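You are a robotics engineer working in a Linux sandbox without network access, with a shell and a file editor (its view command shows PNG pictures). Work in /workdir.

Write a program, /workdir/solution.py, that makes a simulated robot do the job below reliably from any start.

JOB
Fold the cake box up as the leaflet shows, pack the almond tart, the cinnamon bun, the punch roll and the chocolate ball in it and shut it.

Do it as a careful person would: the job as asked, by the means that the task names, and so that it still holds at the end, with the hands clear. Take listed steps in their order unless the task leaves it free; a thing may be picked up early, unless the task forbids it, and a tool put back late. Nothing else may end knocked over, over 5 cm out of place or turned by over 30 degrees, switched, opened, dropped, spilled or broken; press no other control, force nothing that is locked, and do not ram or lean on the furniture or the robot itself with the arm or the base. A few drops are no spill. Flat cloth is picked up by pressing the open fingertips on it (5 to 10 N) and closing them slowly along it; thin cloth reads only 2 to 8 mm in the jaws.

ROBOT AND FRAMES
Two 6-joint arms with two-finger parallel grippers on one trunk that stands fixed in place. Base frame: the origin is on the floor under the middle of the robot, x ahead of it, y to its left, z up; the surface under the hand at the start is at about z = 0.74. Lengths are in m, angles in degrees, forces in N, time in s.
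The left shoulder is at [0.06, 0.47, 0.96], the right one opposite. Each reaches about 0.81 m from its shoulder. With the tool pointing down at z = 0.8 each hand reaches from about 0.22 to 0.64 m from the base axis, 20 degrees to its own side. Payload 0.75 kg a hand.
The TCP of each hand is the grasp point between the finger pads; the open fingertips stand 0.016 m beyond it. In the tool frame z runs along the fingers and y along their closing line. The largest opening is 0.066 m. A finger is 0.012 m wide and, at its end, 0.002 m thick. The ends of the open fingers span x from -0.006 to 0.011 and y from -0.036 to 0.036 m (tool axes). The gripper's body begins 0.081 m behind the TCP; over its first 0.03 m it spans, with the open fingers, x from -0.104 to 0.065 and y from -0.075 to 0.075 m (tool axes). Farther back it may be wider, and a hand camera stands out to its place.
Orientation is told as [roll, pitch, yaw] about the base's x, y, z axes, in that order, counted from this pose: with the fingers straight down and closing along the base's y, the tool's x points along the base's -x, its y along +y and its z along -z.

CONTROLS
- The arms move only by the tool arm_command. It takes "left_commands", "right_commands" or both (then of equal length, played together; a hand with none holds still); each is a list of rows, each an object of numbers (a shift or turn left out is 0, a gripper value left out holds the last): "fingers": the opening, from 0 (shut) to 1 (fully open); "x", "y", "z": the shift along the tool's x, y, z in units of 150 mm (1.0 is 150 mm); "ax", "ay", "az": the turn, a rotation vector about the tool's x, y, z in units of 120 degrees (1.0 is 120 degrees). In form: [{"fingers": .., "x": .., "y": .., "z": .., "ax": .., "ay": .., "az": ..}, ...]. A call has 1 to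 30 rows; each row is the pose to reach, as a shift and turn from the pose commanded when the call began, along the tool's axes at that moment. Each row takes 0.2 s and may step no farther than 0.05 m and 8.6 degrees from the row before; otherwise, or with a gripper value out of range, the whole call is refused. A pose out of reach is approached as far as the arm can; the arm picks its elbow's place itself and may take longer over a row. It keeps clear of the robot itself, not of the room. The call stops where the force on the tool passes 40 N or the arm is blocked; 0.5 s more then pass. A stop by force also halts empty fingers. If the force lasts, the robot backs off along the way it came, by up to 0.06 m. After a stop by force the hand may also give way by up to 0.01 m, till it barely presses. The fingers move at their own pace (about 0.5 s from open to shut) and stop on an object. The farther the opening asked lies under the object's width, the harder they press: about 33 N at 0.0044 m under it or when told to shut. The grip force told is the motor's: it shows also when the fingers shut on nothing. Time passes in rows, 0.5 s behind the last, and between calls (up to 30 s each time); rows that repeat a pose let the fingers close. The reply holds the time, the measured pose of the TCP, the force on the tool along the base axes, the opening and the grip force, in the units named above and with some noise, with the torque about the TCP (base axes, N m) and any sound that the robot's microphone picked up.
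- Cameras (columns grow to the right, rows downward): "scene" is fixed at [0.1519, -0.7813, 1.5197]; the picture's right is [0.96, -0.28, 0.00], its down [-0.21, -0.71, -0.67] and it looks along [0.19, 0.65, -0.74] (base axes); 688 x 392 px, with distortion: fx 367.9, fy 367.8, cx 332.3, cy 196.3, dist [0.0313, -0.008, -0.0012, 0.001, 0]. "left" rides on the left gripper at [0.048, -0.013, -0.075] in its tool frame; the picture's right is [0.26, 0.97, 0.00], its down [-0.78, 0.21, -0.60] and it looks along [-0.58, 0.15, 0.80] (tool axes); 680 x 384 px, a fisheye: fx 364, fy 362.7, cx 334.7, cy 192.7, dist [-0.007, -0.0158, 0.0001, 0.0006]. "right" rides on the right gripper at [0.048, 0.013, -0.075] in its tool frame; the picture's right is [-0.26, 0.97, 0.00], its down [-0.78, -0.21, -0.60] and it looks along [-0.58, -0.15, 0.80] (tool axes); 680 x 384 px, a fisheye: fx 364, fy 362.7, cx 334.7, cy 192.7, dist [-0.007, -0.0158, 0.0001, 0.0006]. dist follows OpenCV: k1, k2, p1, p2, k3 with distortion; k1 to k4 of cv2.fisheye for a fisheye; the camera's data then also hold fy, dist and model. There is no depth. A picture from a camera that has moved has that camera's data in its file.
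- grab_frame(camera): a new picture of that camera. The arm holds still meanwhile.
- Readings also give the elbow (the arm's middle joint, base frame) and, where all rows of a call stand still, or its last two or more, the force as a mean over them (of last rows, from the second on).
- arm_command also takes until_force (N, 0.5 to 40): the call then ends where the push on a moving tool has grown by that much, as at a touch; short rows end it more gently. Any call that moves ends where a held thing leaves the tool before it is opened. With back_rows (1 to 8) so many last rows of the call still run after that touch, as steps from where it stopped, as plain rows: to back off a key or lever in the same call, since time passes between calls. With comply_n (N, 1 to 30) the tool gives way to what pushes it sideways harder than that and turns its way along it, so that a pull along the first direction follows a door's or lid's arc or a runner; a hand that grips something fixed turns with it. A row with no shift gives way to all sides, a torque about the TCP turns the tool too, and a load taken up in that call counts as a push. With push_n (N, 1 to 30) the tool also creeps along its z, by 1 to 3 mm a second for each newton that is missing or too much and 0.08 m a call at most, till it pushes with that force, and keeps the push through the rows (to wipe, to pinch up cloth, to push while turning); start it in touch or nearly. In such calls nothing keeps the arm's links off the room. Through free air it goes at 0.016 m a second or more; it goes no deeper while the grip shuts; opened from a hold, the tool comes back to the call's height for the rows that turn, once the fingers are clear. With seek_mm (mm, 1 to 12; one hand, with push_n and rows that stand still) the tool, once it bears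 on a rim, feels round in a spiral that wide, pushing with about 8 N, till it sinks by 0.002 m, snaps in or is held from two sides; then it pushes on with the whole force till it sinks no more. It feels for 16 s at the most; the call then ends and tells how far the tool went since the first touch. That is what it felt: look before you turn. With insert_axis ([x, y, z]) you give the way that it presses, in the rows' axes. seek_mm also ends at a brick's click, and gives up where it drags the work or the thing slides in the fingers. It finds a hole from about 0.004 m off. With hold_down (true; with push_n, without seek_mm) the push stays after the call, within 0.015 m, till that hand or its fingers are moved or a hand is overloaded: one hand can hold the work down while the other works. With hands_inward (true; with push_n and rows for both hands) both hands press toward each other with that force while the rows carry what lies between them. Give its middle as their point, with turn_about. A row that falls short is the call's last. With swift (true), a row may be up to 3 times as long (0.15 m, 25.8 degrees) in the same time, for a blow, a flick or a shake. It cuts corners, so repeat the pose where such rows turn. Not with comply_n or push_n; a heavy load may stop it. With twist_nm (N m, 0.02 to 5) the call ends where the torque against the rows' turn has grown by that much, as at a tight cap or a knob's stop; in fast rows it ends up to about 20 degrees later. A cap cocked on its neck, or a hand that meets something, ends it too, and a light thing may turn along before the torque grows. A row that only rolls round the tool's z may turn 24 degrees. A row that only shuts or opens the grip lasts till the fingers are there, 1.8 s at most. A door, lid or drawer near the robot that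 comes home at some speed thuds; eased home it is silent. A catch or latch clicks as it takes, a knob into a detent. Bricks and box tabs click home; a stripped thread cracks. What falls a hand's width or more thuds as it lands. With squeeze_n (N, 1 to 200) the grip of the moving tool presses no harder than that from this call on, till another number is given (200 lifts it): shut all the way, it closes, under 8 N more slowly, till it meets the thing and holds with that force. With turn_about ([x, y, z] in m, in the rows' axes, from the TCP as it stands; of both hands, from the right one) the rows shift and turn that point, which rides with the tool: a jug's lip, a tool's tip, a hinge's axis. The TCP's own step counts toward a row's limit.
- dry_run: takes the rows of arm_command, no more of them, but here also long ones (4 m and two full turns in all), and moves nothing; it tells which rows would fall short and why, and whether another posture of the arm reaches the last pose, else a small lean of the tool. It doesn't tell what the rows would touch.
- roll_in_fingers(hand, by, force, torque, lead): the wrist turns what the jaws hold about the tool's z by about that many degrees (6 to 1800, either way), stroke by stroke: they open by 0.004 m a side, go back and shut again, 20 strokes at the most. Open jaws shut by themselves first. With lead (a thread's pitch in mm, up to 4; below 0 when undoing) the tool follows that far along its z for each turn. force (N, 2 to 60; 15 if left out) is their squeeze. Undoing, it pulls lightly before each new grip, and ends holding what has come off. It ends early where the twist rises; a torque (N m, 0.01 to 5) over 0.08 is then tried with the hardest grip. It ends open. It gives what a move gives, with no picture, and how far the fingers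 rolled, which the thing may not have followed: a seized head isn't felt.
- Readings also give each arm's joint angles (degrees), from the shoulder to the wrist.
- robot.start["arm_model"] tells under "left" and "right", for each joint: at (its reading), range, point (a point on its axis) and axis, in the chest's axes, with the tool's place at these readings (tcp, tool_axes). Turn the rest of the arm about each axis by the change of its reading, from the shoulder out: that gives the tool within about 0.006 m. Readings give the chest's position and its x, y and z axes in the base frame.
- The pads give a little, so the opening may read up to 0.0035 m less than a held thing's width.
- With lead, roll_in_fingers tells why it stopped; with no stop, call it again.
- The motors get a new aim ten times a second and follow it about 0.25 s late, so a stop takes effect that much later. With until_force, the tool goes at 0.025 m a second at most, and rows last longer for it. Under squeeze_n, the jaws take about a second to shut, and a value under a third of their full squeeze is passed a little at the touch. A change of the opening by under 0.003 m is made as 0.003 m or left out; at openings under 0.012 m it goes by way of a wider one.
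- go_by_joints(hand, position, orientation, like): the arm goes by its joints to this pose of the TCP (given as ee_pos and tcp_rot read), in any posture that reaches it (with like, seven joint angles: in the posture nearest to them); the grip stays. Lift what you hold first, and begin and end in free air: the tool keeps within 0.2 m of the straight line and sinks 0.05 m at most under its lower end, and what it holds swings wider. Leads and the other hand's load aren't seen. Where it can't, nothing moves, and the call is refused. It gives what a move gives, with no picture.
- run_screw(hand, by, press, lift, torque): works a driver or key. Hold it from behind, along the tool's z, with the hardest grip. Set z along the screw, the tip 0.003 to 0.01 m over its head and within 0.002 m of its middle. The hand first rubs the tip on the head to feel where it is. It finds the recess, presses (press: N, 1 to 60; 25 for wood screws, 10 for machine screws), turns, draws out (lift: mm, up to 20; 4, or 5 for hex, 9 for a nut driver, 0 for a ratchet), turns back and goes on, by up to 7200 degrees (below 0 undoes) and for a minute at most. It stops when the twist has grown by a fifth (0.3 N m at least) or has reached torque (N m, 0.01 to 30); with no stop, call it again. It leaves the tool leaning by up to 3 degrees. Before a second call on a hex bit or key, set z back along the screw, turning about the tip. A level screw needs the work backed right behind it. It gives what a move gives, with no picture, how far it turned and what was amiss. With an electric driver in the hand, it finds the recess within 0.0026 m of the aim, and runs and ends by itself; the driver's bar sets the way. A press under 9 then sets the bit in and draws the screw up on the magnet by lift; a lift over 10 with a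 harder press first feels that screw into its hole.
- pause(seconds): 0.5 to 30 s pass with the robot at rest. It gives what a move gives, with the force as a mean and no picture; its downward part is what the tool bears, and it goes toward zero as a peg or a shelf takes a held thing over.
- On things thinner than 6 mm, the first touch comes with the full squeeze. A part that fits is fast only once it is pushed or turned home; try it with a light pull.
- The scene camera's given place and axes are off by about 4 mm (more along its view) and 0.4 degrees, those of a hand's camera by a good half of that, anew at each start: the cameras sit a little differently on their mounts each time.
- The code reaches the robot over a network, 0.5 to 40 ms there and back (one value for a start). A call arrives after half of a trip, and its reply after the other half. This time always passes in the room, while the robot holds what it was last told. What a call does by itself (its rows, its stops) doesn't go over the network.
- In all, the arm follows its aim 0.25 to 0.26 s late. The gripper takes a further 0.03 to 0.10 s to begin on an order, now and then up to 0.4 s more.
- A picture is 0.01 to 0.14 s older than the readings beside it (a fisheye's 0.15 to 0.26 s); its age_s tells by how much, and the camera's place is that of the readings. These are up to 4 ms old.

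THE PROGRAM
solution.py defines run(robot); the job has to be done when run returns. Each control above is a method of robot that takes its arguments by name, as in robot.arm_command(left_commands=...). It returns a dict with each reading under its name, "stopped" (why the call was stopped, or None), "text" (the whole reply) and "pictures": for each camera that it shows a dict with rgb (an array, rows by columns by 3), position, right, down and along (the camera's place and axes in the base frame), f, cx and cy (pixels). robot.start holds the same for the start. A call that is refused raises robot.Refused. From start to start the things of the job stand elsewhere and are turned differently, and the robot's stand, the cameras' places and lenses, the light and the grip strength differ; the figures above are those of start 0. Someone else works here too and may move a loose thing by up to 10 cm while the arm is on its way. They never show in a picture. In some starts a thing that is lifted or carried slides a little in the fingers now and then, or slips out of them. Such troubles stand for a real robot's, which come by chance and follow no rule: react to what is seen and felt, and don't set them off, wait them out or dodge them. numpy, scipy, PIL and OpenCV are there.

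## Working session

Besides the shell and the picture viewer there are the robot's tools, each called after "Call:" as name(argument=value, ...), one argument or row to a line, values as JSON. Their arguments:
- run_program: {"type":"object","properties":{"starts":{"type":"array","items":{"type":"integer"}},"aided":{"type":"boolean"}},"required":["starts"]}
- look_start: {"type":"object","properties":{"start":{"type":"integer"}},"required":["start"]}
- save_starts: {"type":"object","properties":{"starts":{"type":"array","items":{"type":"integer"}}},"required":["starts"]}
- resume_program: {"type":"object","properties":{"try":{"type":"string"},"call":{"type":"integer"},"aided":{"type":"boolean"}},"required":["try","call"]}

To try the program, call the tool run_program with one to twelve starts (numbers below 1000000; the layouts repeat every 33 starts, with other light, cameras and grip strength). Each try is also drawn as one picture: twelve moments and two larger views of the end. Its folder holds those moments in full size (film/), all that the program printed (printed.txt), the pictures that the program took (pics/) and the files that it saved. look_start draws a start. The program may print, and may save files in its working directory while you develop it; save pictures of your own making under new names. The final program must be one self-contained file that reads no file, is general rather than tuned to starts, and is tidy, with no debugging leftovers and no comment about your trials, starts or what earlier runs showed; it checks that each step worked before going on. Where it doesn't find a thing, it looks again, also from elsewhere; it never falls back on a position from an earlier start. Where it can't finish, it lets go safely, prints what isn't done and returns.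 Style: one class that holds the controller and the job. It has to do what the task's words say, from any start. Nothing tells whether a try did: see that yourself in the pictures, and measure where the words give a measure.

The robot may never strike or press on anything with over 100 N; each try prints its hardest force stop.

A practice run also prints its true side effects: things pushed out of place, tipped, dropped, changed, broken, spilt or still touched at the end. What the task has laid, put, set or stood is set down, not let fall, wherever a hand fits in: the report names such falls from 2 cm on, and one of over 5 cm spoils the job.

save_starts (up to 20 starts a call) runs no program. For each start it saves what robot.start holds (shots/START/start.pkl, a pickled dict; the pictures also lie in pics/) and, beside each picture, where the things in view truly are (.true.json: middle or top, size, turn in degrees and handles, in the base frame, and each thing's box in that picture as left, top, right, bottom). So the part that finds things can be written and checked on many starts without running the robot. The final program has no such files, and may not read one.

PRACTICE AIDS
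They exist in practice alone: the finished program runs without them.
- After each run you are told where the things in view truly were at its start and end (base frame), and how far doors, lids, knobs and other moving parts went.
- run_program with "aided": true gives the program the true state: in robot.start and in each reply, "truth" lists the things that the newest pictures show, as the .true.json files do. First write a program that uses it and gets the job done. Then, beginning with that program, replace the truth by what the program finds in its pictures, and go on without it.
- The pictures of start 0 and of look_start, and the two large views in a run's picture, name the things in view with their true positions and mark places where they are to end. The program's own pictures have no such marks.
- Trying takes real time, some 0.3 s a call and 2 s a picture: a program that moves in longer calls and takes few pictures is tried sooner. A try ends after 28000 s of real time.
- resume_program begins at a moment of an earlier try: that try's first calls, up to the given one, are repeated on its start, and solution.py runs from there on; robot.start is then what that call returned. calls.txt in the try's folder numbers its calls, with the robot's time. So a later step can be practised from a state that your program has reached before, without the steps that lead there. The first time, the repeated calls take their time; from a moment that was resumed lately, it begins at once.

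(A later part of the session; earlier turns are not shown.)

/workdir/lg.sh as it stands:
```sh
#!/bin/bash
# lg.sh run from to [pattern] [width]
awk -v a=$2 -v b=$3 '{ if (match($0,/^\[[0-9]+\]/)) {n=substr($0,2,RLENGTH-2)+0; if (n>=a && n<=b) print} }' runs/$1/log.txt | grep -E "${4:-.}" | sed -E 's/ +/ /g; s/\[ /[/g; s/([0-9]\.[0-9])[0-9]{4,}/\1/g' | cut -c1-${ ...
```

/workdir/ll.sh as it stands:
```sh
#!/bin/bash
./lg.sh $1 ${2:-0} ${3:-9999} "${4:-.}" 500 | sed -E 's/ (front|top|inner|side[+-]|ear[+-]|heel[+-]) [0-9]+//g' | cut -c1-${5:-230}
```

```bash
cd /workdir && ./ll.sh 083_start31 0 110 'pastry|aside|scan|gripped' 220 | head -20; ./ll.sh 083_start29 0 1100 'punch|gripped|carrying|STOP' 150 | grep -A9 'punch' | head -40
```

```text
[50] scan {'almon': (0.55, None), 'cinna': (1.02, array([425.7, 368.9, 0. ])), 'punch': (0.94, array([434.1, 150.6, -50.5])), 'choco': (0.83, array([539.1, 235.1, 0. ]))}
[67] scan {'almon': (0.55, None)}
[84] scan {'almon': (0.68, array([265. , 121.5, -38.9]))}
[88] pastry almond tart left 0.73 [265. 124.5 -46.1] err [1. -2.5 -3.1] 0
[98] aside almond tart left [265. 124.5] [290. 200.] [0. 0. -1.] 66
[102] pastry almond tart left -0.03 [268.1 95.6 63.6] err [4.1 -31.4 106.6] 0
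[107] pastry almond tart left 0.73 [265. 124.5 -45.4] err [1. -2.5 -2.4] 0
[50] scan {'almon': (0.6, array([355. , 290.3, 20. ])), 'cinna': (0.94, array([494.4, 112.2, 0. ])), 'punch': (0.94, array([383.3, 67.5, -58.2])), 'ch
[82] gripped: tips [-338.5 -199.1 1.6] [-289.5 -201.2 1.7] op 49.0 g 1.3 F [1. -7. 2.] | box [393. -246.6 221.9] 0 
[83] gripped: tips [-338.4 -199.2 1.6] [-289.7 -201.3 1.7] op 48.8 g 1.0 F [1. -8. 2.] | box [393. -246.6 221.9] 0 
[84] carrying: tips [-339. -197.9 44.4] [-290.2 -200. 44.3] op 48.8 g 1.9 F [-0. 2. -4.] | box [393. -246.6 221.9] 0 
[85] carrying: tips [-397.3 -269.1 13.5] [-348.5 -270.8 13.3] op 48.8 g 1.4 F [0. 1. 2.] | box [393. -246.6 221.9] 0 
[86] carrying: tips [-397.2 -270.1 3.4] [-348.4 -271.7 3.2] op 48.8 g 1.2 F [1. -2. 2.] | box [393. -246.6 221.9] 0 
[95] pastry punch roll left 0.91 [385. 66. -56.4] err [-4. 1. -179.4] 0
[106] aside punch roll left [385. 66.] [400. 210.] [0. 0. -1.] 47.0
[110] pastry punch roll left 0.91 [385.8 65.5 -55.6] err [-3.2 0.5 -178.6] 0
[113] gripped: tips [-210.9 -236.5 3.2] [-193.1 -239.2 3.2] op 18.0 g 0.3 F [0. -4. 0.] | box [393. -246.6 221.9] 0 
[114] gripped: tips [-210.8 -236.6 3.2] [-193.4 -239.2 3.2] op 17.6 g 4.0 F [-0. -4. 1.] | box [393. -246.6 221.9] 0 
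[115] carrying: tips [-211.4 -238.6 44.5] [-194. -241.2 44.5] op 17.6 g 4.1 F [0. 1. -4.] | box [393. -246.6 221.9] 0 
[116] carrying: tips [-319.3 -335.2 11.6] [-301.8 -337.7 11.6] op 17.6 g 3.9 F [-0. 1. 2.] | box [393. -246.5 221.9] 0 
[117] carrying: tips [-319.2 -336.7 4. ] [-301.8 -339.2 4.1] op 17.6 g 3.7 F [0. -1. 1.] | box [393. -246.5 221.9] 0 
[123] pastry punch roll left 0.90 [397.6 212.4 -55.9] err [-4.4 0.4 -179.9] 0
[499] STOP stopped in row 5 (left hand): the held thing left the tool; the commanded pose is now the measured one: tips [30. -90.3 29.2] [30. -60.6 45
[502] STOP stopped in row 5 (left hand): the held thing left the tool; the commanded pose is now the measured one: tips [31.5 -89.7 25.5] [31.4 -67.1 
[504] STOP stopped in row 4 (left hand): the held thing left the tool; the commanded pose is now the measured one: tips [31.1 -89.2 26.9] [31.2 -75.3 
[509] STOP stopped in row 4 (left hand): the held thing left the tool; the commanded pose is now the measured one: tips [31.8 -88.4 32.8] [31.8 -79.8 
[946] gripped: tips [10.9 -298.9 1.9] [10.5 -261.9 1.8] op 37.0 g 5.3 F [1. -0. 2.] | box [361.2 9.1 179.4] 0 flap 56 wing+ 89
[947] gripped: tips [10.9 -298.6 1.8] [10.5 -262.2 1.8] op 36.4 g 3.7 F [0. 0. 3.] | box [361.2 9.1 179.4] 0 flap 56 wing+ 89
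[948] carrying: tips [8. -298.6 44.8] [7.8 -262.2 44.9] op 36.4 g 3.8 F [1. 0. -7.] | box [361.2 9.1 179.4] 0 flap 56 wing+ 89
[949] carrying: tips [52.1 -50.5 15.2] [26.4 -25. 15.1] op 36.2 g 2.6 F [-1. 1. 2.] | box [361.2 9.1 179.4] 0 back 20
[950] carrying: tips [52.2 -50.6 6.2] [26.5 -25.1 6.1] op 36.2 g 2.7 F [0. 1. 2.] | box [361.2 9.1 179.4] 0 back 20
--
[1003] pastry punch roll left 0.90 [396.7 212.2 -55.9] err [-5.3 0.2 -179.9] 0
[1017] pastry punch roll left 0.84 [397.8 212.4 -55.7] err [-4.2 0.4 -179.7] 0
[1020] gripped: tips [-49.1 -201. 3.1] [-34.7 -191.5 3. ] op 17.2 g 6.2 F [-1. 2. 3.] | box [357.4 15.7 180.3] 0 flap 55 wing+ 89
[1021] gripped: tips [-49. -200.8 3.1] [-34.5 -191.3 3.1] op 17.4 g 3.7 F [-2. 2. 0.] | box [357.4 15.7 180.3] 0 flap 55 wing+ 89
[1022] carrying: tips [-47.2 -202.5 45.8] [-32.6 -192.9 45.8] op 17.4 g 3.3 F [0. -0. -5.] | box [357.4 15.7 180.3] 0 flap 55 wing+ 89
[1023] carrying: tips [37. 25.8 14.7] [49.3 38.1 14.6] op 17.4 g 4.0 F [1. -3. 2.] | box [357.4 15.7 180.3] 0 back 20
[1024] carrying: tips [36.4 26.6 7.3] [48.7 39. 7.2] op 17.4 g 3.5 F [-1. 0. 2.] | box [357.4 15.7 180.3] 0 back 20
[1030] pastry punch roll left 0.87 [315.2 -16.9 -45.6] err [-1.8 0.1 -180.6] 0
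[1061] gripped: tips [19.6 -189.8 4.1] [48.6 -165.9 4.3] op 37.6 g 3.7 F [3. -4. 3.] | box [357.4 15.7 180.3] 0 flap 55
[1062] gripped: tips [19.6 -189.8 4.1] [48.6 -165.9 4.3] op 37.6 g 4.2 F [3. -4. 2.] | box [357.4 15.7 180.3] 0 flap 55
[1063] carrying: tips [20.5 -191.4 43.7] [49.6 -167.5 43.8] op 37.6 g 4.2 F [-1. 0. -5.] | box [357.4 15.7 180.3] 0 flap 55
[1064] carrying: tips [-46.4 -55. 16.7] [-20. -28.3 16.9] op 37.6 g 4.4 F [-1. 1. 2.] | box [357.4 15.7 180.3] 0 back 20
[1065] carrying: tips [-45.4 -55.9 7.6] [-18.9 -29.2 7.7] op 37.6 g 4.8 F [-0. -2. 3.] | box [357.4 15.7 180.3] 0 back 20
```

```bash
cd /workdir && ls && wc -l core.py job.py dev.py && cat core.py
```

```text
__pycache__
cal.pkl
cal1.py
cal2.py
cal3.py
core.py
core_old.py
core_v10.py
core_v11.py
core_v5.py
core_v6.py
core_v7.py
core_v8.py
core_v9.py
dev.py
dev_old.py
devsol.py
ed.py
ends.jpg
ends.py
final.py
fing.py
fing2.py
fing3.py
fing4.py
job.py
job_v10.py
job_v11.py
job_v6.py
job_v7.py
job_v8.py
job_v9.py
kin.py
lay.py
lg.sh
lib.py
ll.sh
merge.py
mont.py
mosaic.py
off.py
pics
plat.py
rect.py
runs
shots
show.py
solution.py
start0
stats.sh
t1.py
t10.py
t11.py
t12.py
t13.py
t14.py
t15.py
t16.py
t2.py
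t20.py
t21.py
t3.py
t4.py
t5.py
t6.py
t7.py
t8.py
t9.py
tab.py
tab2.py
v
v.jpg
vis0.py
  649 core.py
 1075 job.py
   89 dev.py
 1813 total
import re
from contextlib import suppress

import cv2
import numpy as np
from scipy.ndimage import map_coordinates
from scipy.spatial.transform import Rotation

# Lengths are in millimetres and angles in degrees, except in calls to the robot.
TABLE = 740.0
HANDS = ('left', 'right')
SIDE = {'right': 1, 'left': -1}
DOWN = np.diag([-1.0, 1.0, -1.0])
EX, EY, EZ = np.eye(3)
SHOULDER = {hand: np.array([60.0, -470.0 * s, 960.0]) for hand, s in SIDE.items()}

# The arm: upper arm (forward, up), forearm, wrist to TCP.
UPPER, FORE, HAND = np.array([59.6, 0.0, 300.0]), 300.0, 199.7
TIP = np.array([3.7, 0.0, 16.0])
# Silhouette lines of the finger nearer to the hand camera and of the farther one.
FINGER_LINES = np.array([
    [[[9, 4.4, 14], [14, 18.1, -14]], [[7, -0.2, 16], [1.5, -0.25, 16]], [[-1.45, 0, 14], [-3.95, 0, -14]]],
    [[[9, 5.6, 14], [14, 20.5, -14]], [[7, -0.25, 16], [1.5, -0.25, 16]], [[-1.15, 0, 14], [-7.0, 0, -14]]]])


class Trouble(Exception):
    """A step could not be done."""


class Stopped(Trouble):
    """A move was cut short."""


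def mirrored(half):
    return half + [(-x, y) for x, y in half[::-1]]


def blank():
    """The panels of the box: name -> (parent, point on the crease, crease axis, outline), lying flat.

    The origin is the middle of the floor; y runs towards the lid and x towards the right side.
    """
    panels = {
        'floor': (None, (0, 0), (1, 0), mirrored([(83.5, -87.1), (83.5, 87.1)])),
        'front': ('floor', (0, -87.1), (-1, 0), mirrored([(84.3, -139.2), (84.3, -87.1)])),
        'top': ('front', (0, -139.2), (-1, 0), mirrored([(81.3, -143.9), (82.5, -139.2)])),
        'inner': ('top', (0, -143.9), (-1, 0), mirrored(
            [(29.5, -194.5), (30.5, -196.2), (62, -196.2), (63, -194.5), (78.5, -194.5), (81.3, -143.9)])),
        'back': ('floor', (0, 87.1), (1, 0), mirrored([(83, 87.1), (83, 139.3)])),
        'lid': ('back', (0, 139.3), (1, 0), mirrored([(80.3, 139.3), (80.3, 307)])),
        'flap': ('lid', (0, 307), (1, 0), mirrored([(75, 307), (64, 352.4)])),
    }
    for s, tag in ((1, '+'), (-1, '-')):
        for name, parent, point, axis, outline in (
                ('side', 'floor', (83.5, 0), (0, -s), [(83.5, -84.7), (135.6, -84.7), (135.6, 84.7), (83.5, 84.7)]),
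                ('ear', 'side' + tag, (110, -84.7), (-1, 0),
                 [(86, -144.4), (124.5, -144.4), (134.5, -126), (134.5, -84.7), (86, -84.7)]),
                ('heel', 'side' + tag, (110, 84.7), (1, 0),
                 [(86.3, 84.7), (134.5, 84.7), (134.5, 122.5), (124.3, 142), (86.3, 142)]),
                ('wing', 'lid', (80.3, 222), (0, -s),
                 [(80.3, 143.8), (88, 146.5), (96, 152), (110.3, 168), (124.3, 192), (124.3, 284.6), (80.3, 302)])):
            panels[name + tag] = (parent, (s * point[0], point[1]), axis, [(s * x, y) for x, y in outline][::s])
    return panels


PANELS = blank()
NAMES = list(PANELS)
MAP_CORNER, MAP_SHAPE, MAP_STEP = np.array([200.0, -100.0]), (45, 58), 10.0
SLOTS = [[(s * 28, -84), (s * 28, -80.3), (s * 64.5, -80.3), (s * 64.5, -84)][::s] for s in (1, -1)]

# Layout of the estimated state: for each arm its joint offsets, base shift and camera mount;
# the scene camera's mount; the box's place (x, y, yaw) and its creases; the error of one picture.
ARM = {'left': 0, 'right': 15}
SCENE, BOX, SHOT, SIZE = 30, 36, 53, 59
CREASE = {name: BOX + 2 + i for i, name in enumerate(NAMES) if i}


def turn(axis, angle=None):
    """Rotation matrix about a unit axis, or of a rotation vector."""
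    axis = np.asarray(axis, float)
    return cv2.Rodrigues(np.radians(axis if angle is None else axis * angle))[0]


def turn_vector(R):
    return Rotation.from_matrix(R).as_rotvec(degrees=True)


def unit(v):
    v = np.asarray(v, float)
    return v / (np.linalg.norm(v, axis=-1, keepdims=True) + 1e-12)


def wrap(angle):
    return (angle + 180) % 360 - 180


def chain(hand, q):
    """TCP, tool axes and the (point, axis) of each joint at joint angles q."""
    s = SIDE[hand]
    shoulder = SHOULDER[hand]
    A = turn(EZ, s * q[0])
    elbow = shoulder + A @ turn(EY, q[1]) @ UPPER
    F = A @ turn(EY, q[1] + q[2])
    wrist = elbow + FORE * F[:, 2]
    G = F @ turn(EZ, s * q[3])
    R = G @ turn(EY, q[4]) @ turn(EZ, s * q[5])
    joints = [(shoulder, s * EZ), (shoulder, A[:, 1]), (elbow, A[:, 1]),
              (wrist, s * F[:, 2]), (wrist, G[:, 1]), (wrist, s * R[:, 2])]
    return wrist + HAND * R[:, 2], R, joints


def solve(hand, p, R, like=None):
    """Joint angles of a tool pose, in the wrist posture nearest to `like`; None out of reach."""
    s = SIDE[hand]
    w = p - HAND * R[:, 2] - SHOULDER[hand]
    d, upper = np.linalg.norm(w), np.linalg.norm(UPPER)
    if not 60 < d < upper + FORE:
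        return None
    heading, slope = np.degrees([np.arctan2(w[1], w[0]), np.arctan2(np.hypot(w[0], w[1]), w[2])])
    lift = slope - np.degrees(np.arccos((upper ** 2 + d * d - FORE ** 2) / (2 * upper * d))
                              + np.arctan2(UPPER[0], UPPER[2]))
    fore = slope + np.degrees(np.arccos((FORE ** 2 + d * d - upper ** 2) / (2 * FORE * d)))
    M = (turn(EZ, heading) @ turn(EY, fore)).T @ R
    bend, roll = np.degrees([np.arccos(np.clip(M[2, 2], -1, 1)), np.arctan2(M[1, 2], M[0, 2])])
    if like is not None and abs(wrap(s * roll - like[3])) > 90:
        bend, roll = -bend, wrap(roll + 180)
    N = (turn(EZ, roll) @ turn(EY, bend)).T @ M
    return np.array([s * heading, lift, fore - lift, s * roll, bend, s * np.degrees(np.arctan2(N[1, 0], N[0, 0]))])


def servo_error(hand, q, press=0.0):
    """How far each joint sags past its command while the tool presses down, and how far friction holds it back."""
    p, R, joints = chain(hand, q)
    shoulder, elbow, wrist = joints[0][0], joints[2][0], joints[3][0]
    weights = [(shoulder + 0.65 * (elbow - shoulder), 8.8, 1), (elbow + 0.6 * (wrist - elbow), 8.3, 2),
               (wrist + R @ [-8, 0, 90], 7.4, 5), (p + R @ TIP, -press, 5)]
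    load = np.array([sum(w * (a[1] * (c[0] - o[0]) - a[0] * (c[1] - o[1])) for c, w, k in weights if k >= j) / 1000
                     for j, (o, a) in enumerate(joints)])
    return load * [0, 0.152, 0.145, 0.85, 0.8, 0], np.array([0.24, 0.3 + 0.055 * abs(load[1]), 0.46, 0.15, 0.1, 0.38])


def project(lens, position, axes, points):
    """Pixels of points for a camera at `position` whose `axes` are its right, down and along."""
    x, y, z = np.moveaxis((points - position) @ axes, -1, 0)
    k = lens['dist']
    if lens['model'] == 'fisheye':
        r = np.hypot(x, y) + 1e-9
        t = np.arctan2(r, z)
        scale = t * np.polyval([k[3], k[2], k[1], k[0], 1], t * t) / r
        u, v, unseen = x * scale, y * scale, t > 1.35
    else:
        x, y = x / np.maximum(z, 1), y / np.maximum(z, 1)
        r = x * x + y * y
        scale = np.polyval([k[4], k[1], k[0], 1], r)
        u = x * scale + 2 * k[2] * x * y + k[3] * (r + 2 * x * x)
        v = y * scale + 2 * k[3] * x * y + k[2] * (r + 2 * y * y)
        unseen = r > 2.5
    pixels = np.stack([u * lens['f'] + lens['cx'], v * lens['fy'] + lens['cy']], -1)
    pixels[unseen] = -1000
    return pixels


def panel_frames(x):
    """For each panel the rotation and shift that take its flat coordinates to the base frame."""
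    frames = {'floor': (turn(EZ, x[BOX + 2]), np.array([x[BOX], x[BOX + 1], TABLE + 1]))}
    for name in NAMES[1:]:
        parent, point, axis, _ = PANELS[name]
        R, t = frames[parent]
        folded = R @ turn([*axis, 0], x[CREASE[name]])
        frames[name] = folded, t + (R - folded) @ [*point, 0]
    return frames


def inside(outline, points):
    a = np.asarray(outline, float)
    b = np.roll(a, -1, 0)
    x, y = points[:, :1], points[:, 1:2]
    spans = (a[:, 1] > y) != (b[:, 1] > y)
    return (spans & (x < a[:, 0] + (y - a[:, 1]) * (b[:, 0] - a[:, 0]) / (b[:, 1] - a[:, 1] + 1e-9))).sum(1) % 2 == 1


def first_hit(frames, origin, points):
    """Distance along the rays from origin through the points to the nearest card, and that panel's index."""
    rays = unit(points - origin)
    depth, which = np.full(len(rays), np.inf), np.full(len(rays), -1)
    for i, name in enumerate(NAMES):
        R, t = frames[name]
        o, d = (origin - t) @ R, rays @ R
        s = -o[2] / np.where(abs(d[:, 2]) < 1e-9, 1e-9, d[:, 2])
        at = o[:2] + s[:, None] * d[:, :2]
        hit = (s > 0) & (s < depth) & inside(PANELS[name][3], at)
        if not i:
            hit &= ~inside(SLOTS[0], at) & ~inside(SLOTS[1], at)
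        depth[hit], which[hit] = s[hit], i
    return depth, which


def edge_samples(step=5.0):
    """Points along all panel edges: panel index, flat place, direction and inward normal."""
    index, place, along = [], [], []
    for i, outline in list(enumerate(p[3] for p in PANELS.values())) + [(0, s) for s in SLOTS]:
        corners = np.array(outline, float)
        for a, b in zip(corners, np.roll(corners, -1, 0)):
            length = np.linalg.norm(b - a)
            count = int((length - 3) / step)
            for k in range(count):
                index.append(i)
                place.append([*(a + unit(b - a) * (1.5 + (length - 3) * (k + 0.5) / count)), 0])
                along.append([*unit(b - a), 0])
    return np.array(index), np.array(place), np.array(along), np.cross(EZ, along)


EDGE_PANEL, EDGE_PLACE, EDGE_ALONG, EDGE_INWARD = edge_samples()


def ramp(values, low, high):
    return np.clip((values - low) / (high - low), 0, 1).astype(np.float32)


def filled(image, size):
    """The image with all hollows narrower than `size` filled up."""
    return cv2.morphologyEx(np.float32(image), cv2.MORPH_CLOSE, np.ones((size, size)))


def pastry_looks(name, u, v):
    """The height of a pastry's outline, and (colour, weight, region) of what is seen at places (u, v) around it."""
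    r, oval, side = np.hypot(u, v), np.hypot(u / 27.5, v / 19.5), abs(v) < 10
    return {
        'almond tart': (21, [('crust', 1.4, abs(oval - 1) < 0.06), ('crust', -1.8, oval < 0.8), ('dark', -2, oval < 0.8),
                             ('green', -2, oval < 0.8), ('orange', -1, oval < 0.8)]),
        'cinnamon bun': (17, [('swirled', 0.7, r < 25), ('orange', 0.35, r < 25), ('orange', -1, abs(r - 34) < 4)]),
        'punch roll': (17, [('green', 0.8, side & (abs(u) < 19)), ('dark', 0.2, side & (abs(abs(u) - 27) < 5)),
                            ('green', -1, (abs(abs(v) - 19) < 4) & (abs(u) < 25))]),
        'chocolate ball': (12, [('speckled', 1.1, r < 16), ('speckled', -1, abs(r - 28) < 4), ('orange', -0.6, r < 16)]),
    }[name]


class Core:
    def __init__(self, robot):
        self.robot = robot
        self.reading = robot.start
        self.x = np.zeros(SIZE)
        arm = [1, 0.7, 0.7, 3, 3, 4, 6, 6, 4, 0.9, 0.9, 3.4, 0.25, 0.25, 0.25]
        self.P = np.diag(np.square(arm * 2 + [4, 4, 10, 0.5, 0.5, 0.5] + [15, 15, 3] + [0.01] * 14 + [1] * 6))
        self.goal = {hand: self.joints(hand) for hand in HANDS}
        self.aim = {hand: q - servo_error(hand, q)[0] for hand, q in self.goal.items()}
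        self.way = {hand: np.zeros(6) for hand in HANDS}
        self.press = {hand: 0.0 for hand in HANDS}
        self.gap = {hand: 66.0 for hand in HANDS}
        self.merit = self.clicks = 0
        self.places = {}
        self.bare = np.zeros(MAP_SHAPE, np.float32)
        self.calls = 0  # DEV

    # ---- where the hands and cameras truly are

    def joints(self, hand):
        r = self.reading
        R = Rotation.from_euler('xyz', r[hand + '_tcp_rot'], degrees=True).as_matrix() @ DOWN
        told = np.delete(r[hand + '_joint angles'], 2)
        q = solve(hand, 1000 * np.array(r[hand + '_ee_pos']), R, told)
        return told if q is None or abs(q - told).max() > 0.5 else q

    def tool(self, hand, q=None, x=None):
        x = (self.x if x is None else x)[ARM[hand]:]
        p, R, _ = chain(hand, (self.joints(hand) if q is None else q) + x[:6])
        return p + x[6:9], R

    def joints_for(self, hand, p, R, like=None):
        x = self.x[ARM[hand]:]
        q = solve(hand, p - x[6:9], R, like)
        return None if q is None else q - x[:6]

    def opening(self, hand):
        return 1000 * self.reading[hand + '_opening']

    @staticmethod
    def mount(hand, x):
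        """Place and axes of a hand's camera in its tool frame."""
        s, x = SIDE[hand], x[ARM[hand]:]
        axes = np.array([[-0.2560 * s, -0.7757, -0.5768], [0.9667, -0.2054 * s, -0.1527 * s], [0, -0.5967, 0.8025]])
        return np.array([48, 12.45 * s, -74.6]) + axes @ x[9:12], axes @ turn(x[12:15])

    def camera(self, shot, x=None):
        x = self.x if x is None else x
        if shot['name'] == 'scene':
            axes = np.c_[shot['right'], shot['down'], shot['along']]
            return 1000 * np.array(shot['position']) + axes @ x[SCENE:SCENE + 3], axes @ turn(x[SCENE + 3:SCENE + 6])
        p, R = self.tool(shot['name'], shot['joints'], x)
        place, axes = self.mount(shot['name'], x)
        return p + R @ place + x[SHOT:SHOT + 3], turn(x[SHOT + 3:SHOT + 6]) @ R @ axes

    def call(self, control, **arguments):
        self.calls += 1  # DEV
        try:
            reply = getattr(self.robot, control)(**arguments)
        except self.robot.Refused as refusal:
            self.log('REFUSED', control, refusal)  # DEV
            raise Stopped(str(refusal)) from refusal
        if 'time' in reply:
            self.reading = reply
        self.clicks += ''.join(re.findall('heard:.*', reply['text'])).count('click')
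        self.reply = reply if control != 'dry_run' else self.reply  # DEV
        return reply

    def photo(self, name):
        if name != 'scene':
            self.call('pause', seconds=0.5)
        shot = dict(self.call('grab_frame', camera=name)['pictures'][name], name=name)
        if name != 'scene':
            shot['joints'], shot['opening'] = self.joints(name), self.opening(name)
        self.x[SHOT:] = 0
        self.P[SHOT:], self.P[:, SHOT:] = 0, 0
        self.P[SHOT:, SHOT:] = np.diag(np.square([0.5] * 3 + [0.12] * 3))
        return shot

    # ---- fitting the model to pictures

    def fit(self, shot, find_edges, rounds=7, free=None):
        """Updates the state from the edges in one picture; returns the share of the expected edges that agree.

        find_edges(x) gives a function from a state to pixels, the edges' normals there, and a search along those.
< truncated lines 401-487 >
...L]
            shift = np.array([frames[n][1] for n in NAMES])[EDGE_PANEL]
            points = np.einsum('nij,nj->ni', R, EDGE_PLACE) + shift
            along, inward = np.einsum('nij,nj->ni', R, EDGE_ALONG), np.einsum('nij,nj->ni', R, EDGE_INWARD)
            ray, distance = unit(points - eye), np.linalg.norm(points - eye, axis=1)
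            across = unit(np.cross(ray, along))
            facing = (across * inward).sum(1)
            across *= np.sign(facing)[:, None]
            # The silhouette is the edge of whichever face of the card lies farther out.
            place = EDGE_PLACE - 0.8 * np.sign((across * R[:, :, 2]).sum(1))[:, None] * EZ
            gap = across * (distance * 1.6 / shot['f'])[:, None]
            depth_in, own = first_hit(frames, eye, points + gap)
            depth_out, behind = first_hit(frames, eye, points - gap)
            far_out = first_hit(frames, eye, points - 2.2 * gap)[1]
            uv = project(shot, eye, axes, points)
            seen = (own == EDGE_PANEL) & (abs(facing) > 0.1) & (uv > 3).all(1) & (uv < [width_ - 4, height - 4]).all(1)
            outline = (behind < 0) & (far_out < 0)
            # In front of flat card an upright panel shows as darker.
            level = np.array([abs(frames[n][0][2, 2]) for n in NAMES])
            overlap = (behind >= 0) & (far_out == behind) & (depth_out > distance + 8) & (level[behind] > level[EDGE_PANEL] + 0.4)
            use = seen & (outline | overlap) & np.isin(EDGE_PANEL, [NAMES.index(n) for n in panels])
            panel, place, outline = EDGE_PANEL[use], place[use], outline[use]
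            normal = unit(project(shot, eye, axes, points[use] + 0.1 * along[use]) - uv[use]) @ [[0, -1], [1, 0]]
            normal *= np.sign(((project(shot, eye, axes, (points + gap)[use]) - uv[use]) * normal).sum(1))[:, None]

            def pixels(state):
                moved = panel_frames(state)
                turned = np.array([moved[n][0] for n in NAMES])[panel]
                at = np.einsum('nij,nj->ni', turned, place) + np.array([moved[n][1] for n in NAMES])[panel]
                return project(shot, *self.camera(shot, state), at)

            def search(here, width):
                def rise(image):
                    values = self.profiles(image, here, normal)[1]
                    return values[:, 6:] - values[:, :-6]
                steps, hidden = self.profiles(dark, here, normal, outside=1.0)
                score = np.where(outline[:, None], np.minimum(rise(brown), -rise(blue)), -rise(light))
                score[(hidden[:, 6:] > 0) | (hidden[:, :-6] > 0)] = 0
                clear = hidden[:, abs(steps) < 3].max(1, initial=0) == 0
                return *self.best_step(steps[3:-3], score, width, 0.08), clear * np.where(outline, 1, 0.4)
            return pixels, normal, search
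        return find_edges

    def fit_box(self, shot):
        return self.fit(shot, self.box_edges(shot))

    def from_above(self, shot, corner, shape, step, height=0.0):
        """The picture as it falls on a level plane, in rows along x and columns along y; black where unseen."""
        grid = np.moveaxis(np.indices(shape), 0, -1) * step + corner
        uv = project(shot, *self.camera(shot), np.dstack([grid, np.full(shape, TABLE + height)])).astype(np.float32)
        return cv2.remap(shot['rgb'], uv[..., 0], uv[..., 1], cv2.INTER_LINEAR).astype(np.float32)

    def spot_box(self, shot, reach, yaws, guess):
        """Searches a picture for the box as it is folded; returns its (x, y, yaw) and the share of its area that speaks for it."""
        x, eye, step, half = self.x.copy(), self.camera(shot)[0], 6.0, 75
        x[[CREASE[name] for name in guess]] = list(guess.values())
        corner, size = x[BOX:BOX + 2] - reach - half * step, int(2 * reach / step) + 2 * half + 1
        view = self.from_above(shot, corner, (size, size), step)
        light, brown = view.mean(2), np.log((view[..., 0] + 4) / (view[..., 2] + 4))
        bright = np.percentile(light[light > 0], 95) if light.any() else 1.0
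        brown -= np.percentile(brown[light >= min(0.7 * bright, light.max())], 20)
        card = (np.clip((brown - 0.22) / 0.12, -1, 1) * ((light > 0.4 * bright) & (brown < 0.75))).astype(np.float32)
        found = []
        for x[BOX + 2] in yaws:
            shape = np.zeros((2 * half + 1,) * 2, np.uint8)
            for name, (R, t) in panel_frames(x).items():
                rays = np.array(PANELS[name][3]) @ R[:, :2].T + t - eye
                shadow = eye[:2] + rays[:, :2] * (TABLE - eye[2]) / np.minimum(rays[:, 2:], -20) - x[BOX:BOX + 2]
                cv2.fillPoly(shape, [np.int32((shadow[:, ::-1] / step + half) * 16)], 1, shift=4)
            pattern = 2 * shape.astype(np.float32) - cv2.dilate(shape, np.ones((11, 11)))
            _, score, _, (column, row) = cv2.minMaxLoc(cv2.matchTemplate(card, pattern, cv2.TM_CCORR))
            found.append((np.r_[corner + (np.array([row, column]) + half) * step, x[BOX + 2]], score / abs(pattern).sum()))
        return max(found, key=lambda fit: fit[1])

    def colours(self, shot, corner, shape, step, height):
        """Maps of how well each place on a level plane shows each colour, measured against the pale table."""
        rgb = shot['rgb'][::4, ::4].reshape(-1, 3) + 4.0
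        rgb = rgb[rgb.mean(1) > 0.65 * np.percentile(rgb.mean(1), 95)]
        brown = rgb[:, 0] / rgb[:, 2]
        white = np.median(rgb[brown <= np.percentile(brown, 50)], 0)
        view = (self.from_above(shot, corner, shape, step, height) + 4) / white
        red, brown, light = np.log(view[..., 0] / view[..., 1]), np.log(view[..., 0] / view[..., 2]), view.max(2)
        shade = light / np.maximum(filled(light, 31), 0.3)
        low, high = -filled(-shade, 5), filled(shade, 5)
        orange = ramp(brown + filled(-brown, 41), 0.3, 0.55) * ramp(brown, 0.7, 0.95) * ramp(red, 0.2, 0.3) * ramp(light, 0.12, 0.25)
        return {'orange': filled(orange, 3), 'swirled': filled(orange * ramp(cv2.blur(high - low, (5, 5)), 0.03, 0.08), 3),
                'crust': ramp(red - cv2.erode(np.float32(red), np.ones((5, 5))), 0.08, 0.2) * ramp(light, 0.2, 0.35),
                'green': ramp(red, -0.1, -0.22) * ramp(light, 0.12, 0.25),
                'speckled': ramp((high - low) / (low + 0.1), 0.25, 0.6) * ramp(low, 0.55, 0.4),
                'dark': ramp(shade, 0.5, 0.35), 'bare': ramp(brown, 0.75, 0.6) * ramp(light, 0.4, 0.55)}

    def spot_pastry(self, shot, name, middle, reach):
        """Searches a picture for a pastry around a place; returns its (x, y, yaw) and a score of up to 1."""
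        step, half = 1.5, 28
        grid = (np.indices((2 * half + 1,) * 2) - half) * step
        corner, size = middle[:2] - reach - half * step, int(2 * reach / step) + 2 * half + 1
        colours = self.colours(shot, corner, (size, size), step, pastry_looks(name, 0, 0)[0])
        yaws, scores = np.arange(0, 180, 180 if name in ('cinnamon bun', 'chocolate ball') else 12), []
        for yaw in yaws:
            regions = pastry_looks(name, *np.tensordot(turn(EZ, -yaw)[:2, :2], grid, 1))[1]
            score = sum(weight * cv2.matchTemplate(colours[colour], np.float32(region / region.sum()), cv2.TM_CCORR)
                        for colour, weight, region in regions)
            scores.append(cv2.GaussianBlur(score, (0, 0), 0.8))
        scores = np.array(scores)
        best = np.unravel_index(scores.argmax(), scores.shape)
        places = np.moveaxis(np.indices(scores.shape[1:]), 0, -1)
        weights = np.maximum(scores - scores[best] + 0.1, 0) * (abs(places - best[1:]).max(2) < 6)
        centre = (weights.sum(0)[..., None] * places).sum((0, 1)) / weights.sum()
        yaw = np.angle(weights.sum((1, 2)) @ np.exp(2j * np.radians(yaws)), deg=True) / 2
        return np.r_[corner + (centre + half) * step, yaw], float(scores[best])

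    def loosen(self, shift=0.0, yaw=0.0):
        standing = [(i, 1.5) for i in CREASE.values() if abs(self.x[i]) > 8 and self.P[i, i] < 9]
        for i, sigma in [(BOX, shift), (BOX + 1, shift), (BOX + 2, yaw)] + standing:
            self.P[i, i] += sigma ** 2

    def expect(self, name, angle, sigma):
        i = CREASE[name]
        self.x[i] = angle
        self.P[i], self.P[:, i] = 0, 0
        self.P[i, i] = sigma ** 2

    # ---- moving

    def jump(self, hand, q):
        """Goes by the joints to these angles, which also fixes the pose commanded."""
        way = np.sign(q - self.joints(hand))
        sag, friction = servo_error(hand, q)
        aim = q - sag + friction * way
        p, R, _ = chain(hand, aim)
        position, orientation = np.round(p / 1000, 5), Rotation.from_matrix(R @ DOWN).as_euler('xyz', degrees=True)
        stopped = self.call('go_by_joints', hand=hand, position=position.tolist(), orientation=orientation.tolist(),
                            like=np.insert(q, 2, 0).tolist())['stopped']
        self.aim[hand], self.way[hand], self.goal[hand] = aim, way, q
        if stopped:
            self.note('JUMPSTOP ' + stopped[:150] + str(q) + str(self.joints(hand)), hand)  # DEV
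            self.halt([hand], stopped)

    def halt(self, hands, reason):
        """Gives up what the hands were doing."""
        for hand in hands:
            q = self.goal[hand] = self.joints(hand)
            self.aim[hand] = q - servo_error(hand, q)[0]
            self.way[hand], self.press[hand], self.gap[hand] = np.zeros(6), 0.0, self.opening(hand)
        raise Stopped(reason)

    def row(self, hand, aim, opening=None):
        """A row of a command that takes a hand to these joint angles and this opening."""
        (p0, R0, _), (p, R, _) = chain(hand, self.aim[hand]), chain(hand, aim)
        values = [*((p - p0) @ R0 / 150).tolist(), *(turn_vector(R0.T @ R) / 120).tolist()]
        if opening is not None:
            values.append(float(np.clip(opening / 66, 0, 1)))
        return dict(zip(('x', 'y', 'z', 'ax', 'ay', 'az', 'fingers'), values))

    def reaches(self, hand, p, R):
        """Whether a hand can take a pose with some room to spare."""
        q = self.joints_for(hand, p - 4 * EX, R)
        if q is None or abs(q[5]) > 165 or np.linalg.norm(p - HAND * R[:, 2] - SHOULDER[hand]) > 585:
            return False
        with suppress(Stopped):
            return 'no clear posture' not in self.call('dry_run', **{hand + '_commands': [self.row(hand, q)]})['text']

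    def send(self, plans, again=2, **options):
        """Plays rows of (joint aims, opening in mm or None) for one or both hands."""
        steps = {hand: [] for hand in plans}
        for hand, plan in plans.items():
            last = self.aim[hand]
            for aim, opening in plan:
                (p0, R0, _), (p, R, _) = chain(hand, last), chain(hand, aim)
                parts = int(max(np.linalg.norm(p - p0) / 46, np.linalg.norm(turn_vector(R0.T @ R)) / 8.2)) + 1
                steps[hand] += [(last + (aim - last) * (k + 1) / parts, opening) for k in range(parts)]
                last = aim
        count = max(map(len, steps.values()))
        for first in range(0, count, 30):
            commands = {}
            for hand, plan in steps.items():
                rows = [plan[min(k, len(plan) - 1)] for k in range(first, min(first + 30, count))]
                commands[hand + '_commands'] = [self.row(hand, *row) for row in rows]
                self.aim[hand] = rows[-1][0]
            reply = self.call('arm_command', **commands, **options)
            stopped = reply['stopped'] or ''.join(re.findall('out of reach.*', reply['text']))
            if not stopped:
                continue
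            self.note('STOP ' + stopped[:150], hand)  # DEV
            for hand in plans:
                q = self.joints(hand)
                self.aim[hand] = q - servo_error(hand, q)[0]
            # When card slips in the jaws or they let go of it, the robot drops its command: it is given again.
            row = re.search(r'row (\d+)', stopped)
            if row and again and ('left the tool' in stopped or 'short by 0.0 m' in stopped):
                done = first + int(row.group(1)) - 1
                rest = {hand: plan[min(done, len(plan) - 1):] for hand, plan in steps.items()}
                return self.send(rest, again - 1, **options)
            self.halt(plans, stopped)

    def plan(self, hand, poses, speed=25.0, spin=6.5, press=0.0, jaws=66.0, steady=False):
        """Rows that take the tool through (TCP, axes, opening) poses, making up for sag and friction."""
        q, rows = self.goal[hand], []
        p0, R0 = self.tool(hand, q)
        way, before, told, pressed = self.way[hand], self.gap[hand], self.gap[hand], self.press[hand]
        for p, R, opening in poses:
            twist = turn_vector(R @ R0.T)
            opening = before if opening is None else opening
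            count = int(np.ceil(max(1, np.linalg.norm(p - p0) / speed, np.linalg.norm(twist) / spin,
                                    abs(press - pressed) / 6, abs(opening - before) / jaws)))
            end = self.joints_for(hand, p, R, q)
            if steady and end is not None:
                count = max(count, int(abs(wrap(end - q)).max() / 4) + 1)
            for t in np.arange(1, count + 1) / count:
                new = self.joints_for(hand, p0 + t * (p - p0), turn(twist * t) @ R0, q)
                if new is None:
                    raise Trouble('a place is out of reach')
                way = np.where((abs(new - q) > 0.02) & (not steady), np.sign(new - q), way)
                q = new
                sag, friction = servo_error(hand, q, pressed + t * (press - pressed))
                # The jaws take no step under 3 mm.
                gap = before + t * (opening - before)
                if min(abs(gap - told), abs(gap - opening)) > 3.05 or t == 1:
                    told = gap
                rows.append((q - sag + friction * way, told))
            p0, R0, before, pressed = p, R, opening, press
        self.goal[hand], self.way[hand], self.press[hand], self.gap[hand] = q, way, press, before
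        return rows

    def move(self, hand, poses, speed=25.0, spin=6.5, press=0.0, jaws=66.0, steady=False, wait=0, **options):
        rows = self.plan(hand, poses, speed, spin, press, jaws, steady)
        self.send({hand: rows + rows[-1:] * wait}, **options)

    def trim(self, hand, tolerance=0.7, tries=4):
        """Nudges the joints until the tool has come to its goal."""
        goal = self.goal[hand]
        friction = servo_error(hand, goal)[1]
        for _ in range(tries):
            error = goal - self.joints(hand)
            off = abs(error) * [9, 9, 6, 3.5, 3.5, 1] > 0.6 * tolerance
            if not off.any():
                break
            way = np.where(off, np.sign(error), self.way[hand])
            aim = self.aim[hand] + off * error + 0.8 * friction * (way - self.way[hand])
            self.way[hand] = way
            self.send({hand: [(aim, None)] * 2})
```

```bash
cd /workdir && sed -n 292,400p core.py
```

```text
    def call(self, control, **arguments):
        self.calls += 1  # DEV
        try:
            reply = getattr(self.robot, control)(**arguments)
        except self.robot.Refused as refusal:
            self.log('REFUSED', control, refusal)  # DEV
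            raise Stopped(str(refusal)) from refusal
        if 'time' in reply:
            self.reading = reply
        self.clicks += ''.join(re.findall('heard:.*', reply['text'])).count('click')
        self.reply = reply if control != 'dry_run' else self.reply  # DEV
        return reply

    def photo(self, name):
        if name != 'scene':
            self.call('pause', seconds=0.5)
        shot = dict(self.call('grab_frame', camera=name)['pictures'][name], name=name)
        if name != 'scene':
            shot['joints'], shot['opening'] = self.joints(name), self.opening(name)
        self.x[SHOT:] = 0
        self.P[SHOT:], self.P[:, SHOT:] = 0, 0
        self.P[SHOT:, SHOT:] = np.diag(np.square([0.5] * 3 + [0.12] * 3))
        return shot

    # ---- fitting the model to pictures

    def fit(self, shot, find_edges, rounds=7, free=None):
        """Updates the state from the edges in one picture; returns the share of the expected edges that agree.

        find_edges(x) gives a function from a state to pixels, the edges' normals there, and a search along those.
        """
        x, P = self.x.copy(), self.P.copy()
        information = np.linalg.inv(self.P)
        for k in range(rounds):
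            spread = P + self.P * 0.3 ** k
            pixels, normal, search = find_edges(x)
            if len(normal) < 8:
                self.merit = -np.inf
                return 0.0
            here = pixels(x)
            J = np.zeros((len(here), SIZE))
            for i in free or self.free(shot):
                J[:, i] = ((pixels(x + 0.01 * np.eye(SIZE)[i]) - here) * normal).sum(1) / 0.01
            sigma = np.sqrt(np.einsum('ij,jk,ik->i', J, spread, J))
            offset, found, expected = search(here, np.clip(2.5 * sigma + 2.5, 3, 45))
            step = np.zeros(SIZE)
            for scale in (1, 0.5, 0.25, 0.25):
                noise = np.hypot(0.7, scale * sigma)
                weight = found / (1 + ((offset - J @ step) / noise) ** 2) / (4 * noise ** 2)
                P = np.linalg.inv(information + J.T @ (J * weight[:, None]))
                step = P @ (J.T @ (weight * offset) - information @ (x - self.x))
            x = x + step
        self.x, self.P = x, (P + P.T) / 2
        self.debug = here, normal, offset, found  # DEV
        agrees = found & (abs(offset - J @ step) < 1.5)
        self.merit = expected @ np.where(agrees, 2, -2)
        return float(expected @ agrees / max(expected.sum(), 20))

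    def free(self, shot):
        own = range(SCENE, BOX) if shot['name'] == 'scene' else \
            [*range(ARM[shot['name']], ARM[shot['name']] + 15), *range(SHOT, SIZE)]
        return [*own, *(i for i in range(BOX, SHOT) if self.P[i, i] > 0.001)]

    @staticmethod
    def profiles(image, pixels, normal, reach=48, outside=0.0):
        steps = np.arange(-reach, reach + 0.1, 0.5)
        at = pixels[:, None] + normal[:, None] * steps[:, None]
        return steps, map_coordinates(image, [at[..., 1], at[..., 0]], order=1, cval=outside)

    @staticmethod
    def best_step(steps, score, width, least):
        """The strongest peak of each row of scores within the width, preferring near ones."""
        peak = (score[:, 1:-1] >= score[:, :-2]) & (score[:, 1:-1] > score[:, 2:]) & (score[:, :-2] > 0) & (score[:, 2:] > 0)
        near = np.clip(1 - 0.5 * (steps[1:-1] / width[:, None]) ** 2, 0, 1) * (abs(steps[1:-1]) <= width[:, None])
        rated = np.where(peak & (score[:, 1:-1] > least), np.minimum(score[:, 1:-1], 6 * least) * near + 0.01 * score[:, 1:-1] * (near > 0), 0)
        k, i = rated.argmax(1) + 1, np.arange(len(score))
        a, b, c = score[i, k - 1], score[i, k], score[i, k + 1]
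        return steps[k] + np.clip(0.25 * (a - c) / np.minimum(a - 2 * b + c, -1e-9), -0.5, 0.5), rated.max(1) > 0

    def fit_fingers(self, shot):
        hand = shot['name']
        points, along, core = [], [], []
        for s, lines in zip((SIDE[hand], -SIDE[hand]), FINGER_LINES):
            pad = np.array([0, s * shot['opening'] / 2, 0])
            for a, b in lines * [1, s, 1]:
                for t in np.linspace(0, 1, 10 if abs(a[2] - b[2]) else 5):
                    points.append(pad + a + t * (b - a))
                    along.append(unit(b - a))
                    core.append(pad + [4, 0.5 * s, 0])
        points, along, core = np.array(points), np.array(along), np.array(core)
        grey = cv2.GaussianBlur(shot['rgb'].astype(np.float32).mean(2), (0, 0), 0.7)

        def find_edges(x):
            def pixels(state, at=points):
                return project(shot, *self.mount(hand, state), at)
            normal = unit(pixels(x, points + 0.1 * along) - pixels(x)) @ [[0, -1], [1, 0]]
            normal *= -np.sign(((pixels(x, core) - pixels(x)) * normal).sum(1))[:, None]

            def search(here, width):
                steps, values = self.profiles(grey, here, normal)
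                rise = (values[:, 4:] - values[:, :-4]) * (values[:, :-4] < 0.6 * values[:, 4:])
                return *self.best_step(steps[2:-2], rise, width, 20), np.ones(len(here))
            return pixels, normal, search
        return self.fit(shot, find_edges)

    def box_edges(self, shot):
        rgb = cv2.GaussianBlur(shot['rgb'].astype(np.float32), (0, 0), 0.8)
        brown, blue = (0.73 * rgb[..., 0] - rgb[..., 2]) / 120, rgb[..., 2] / 120
```

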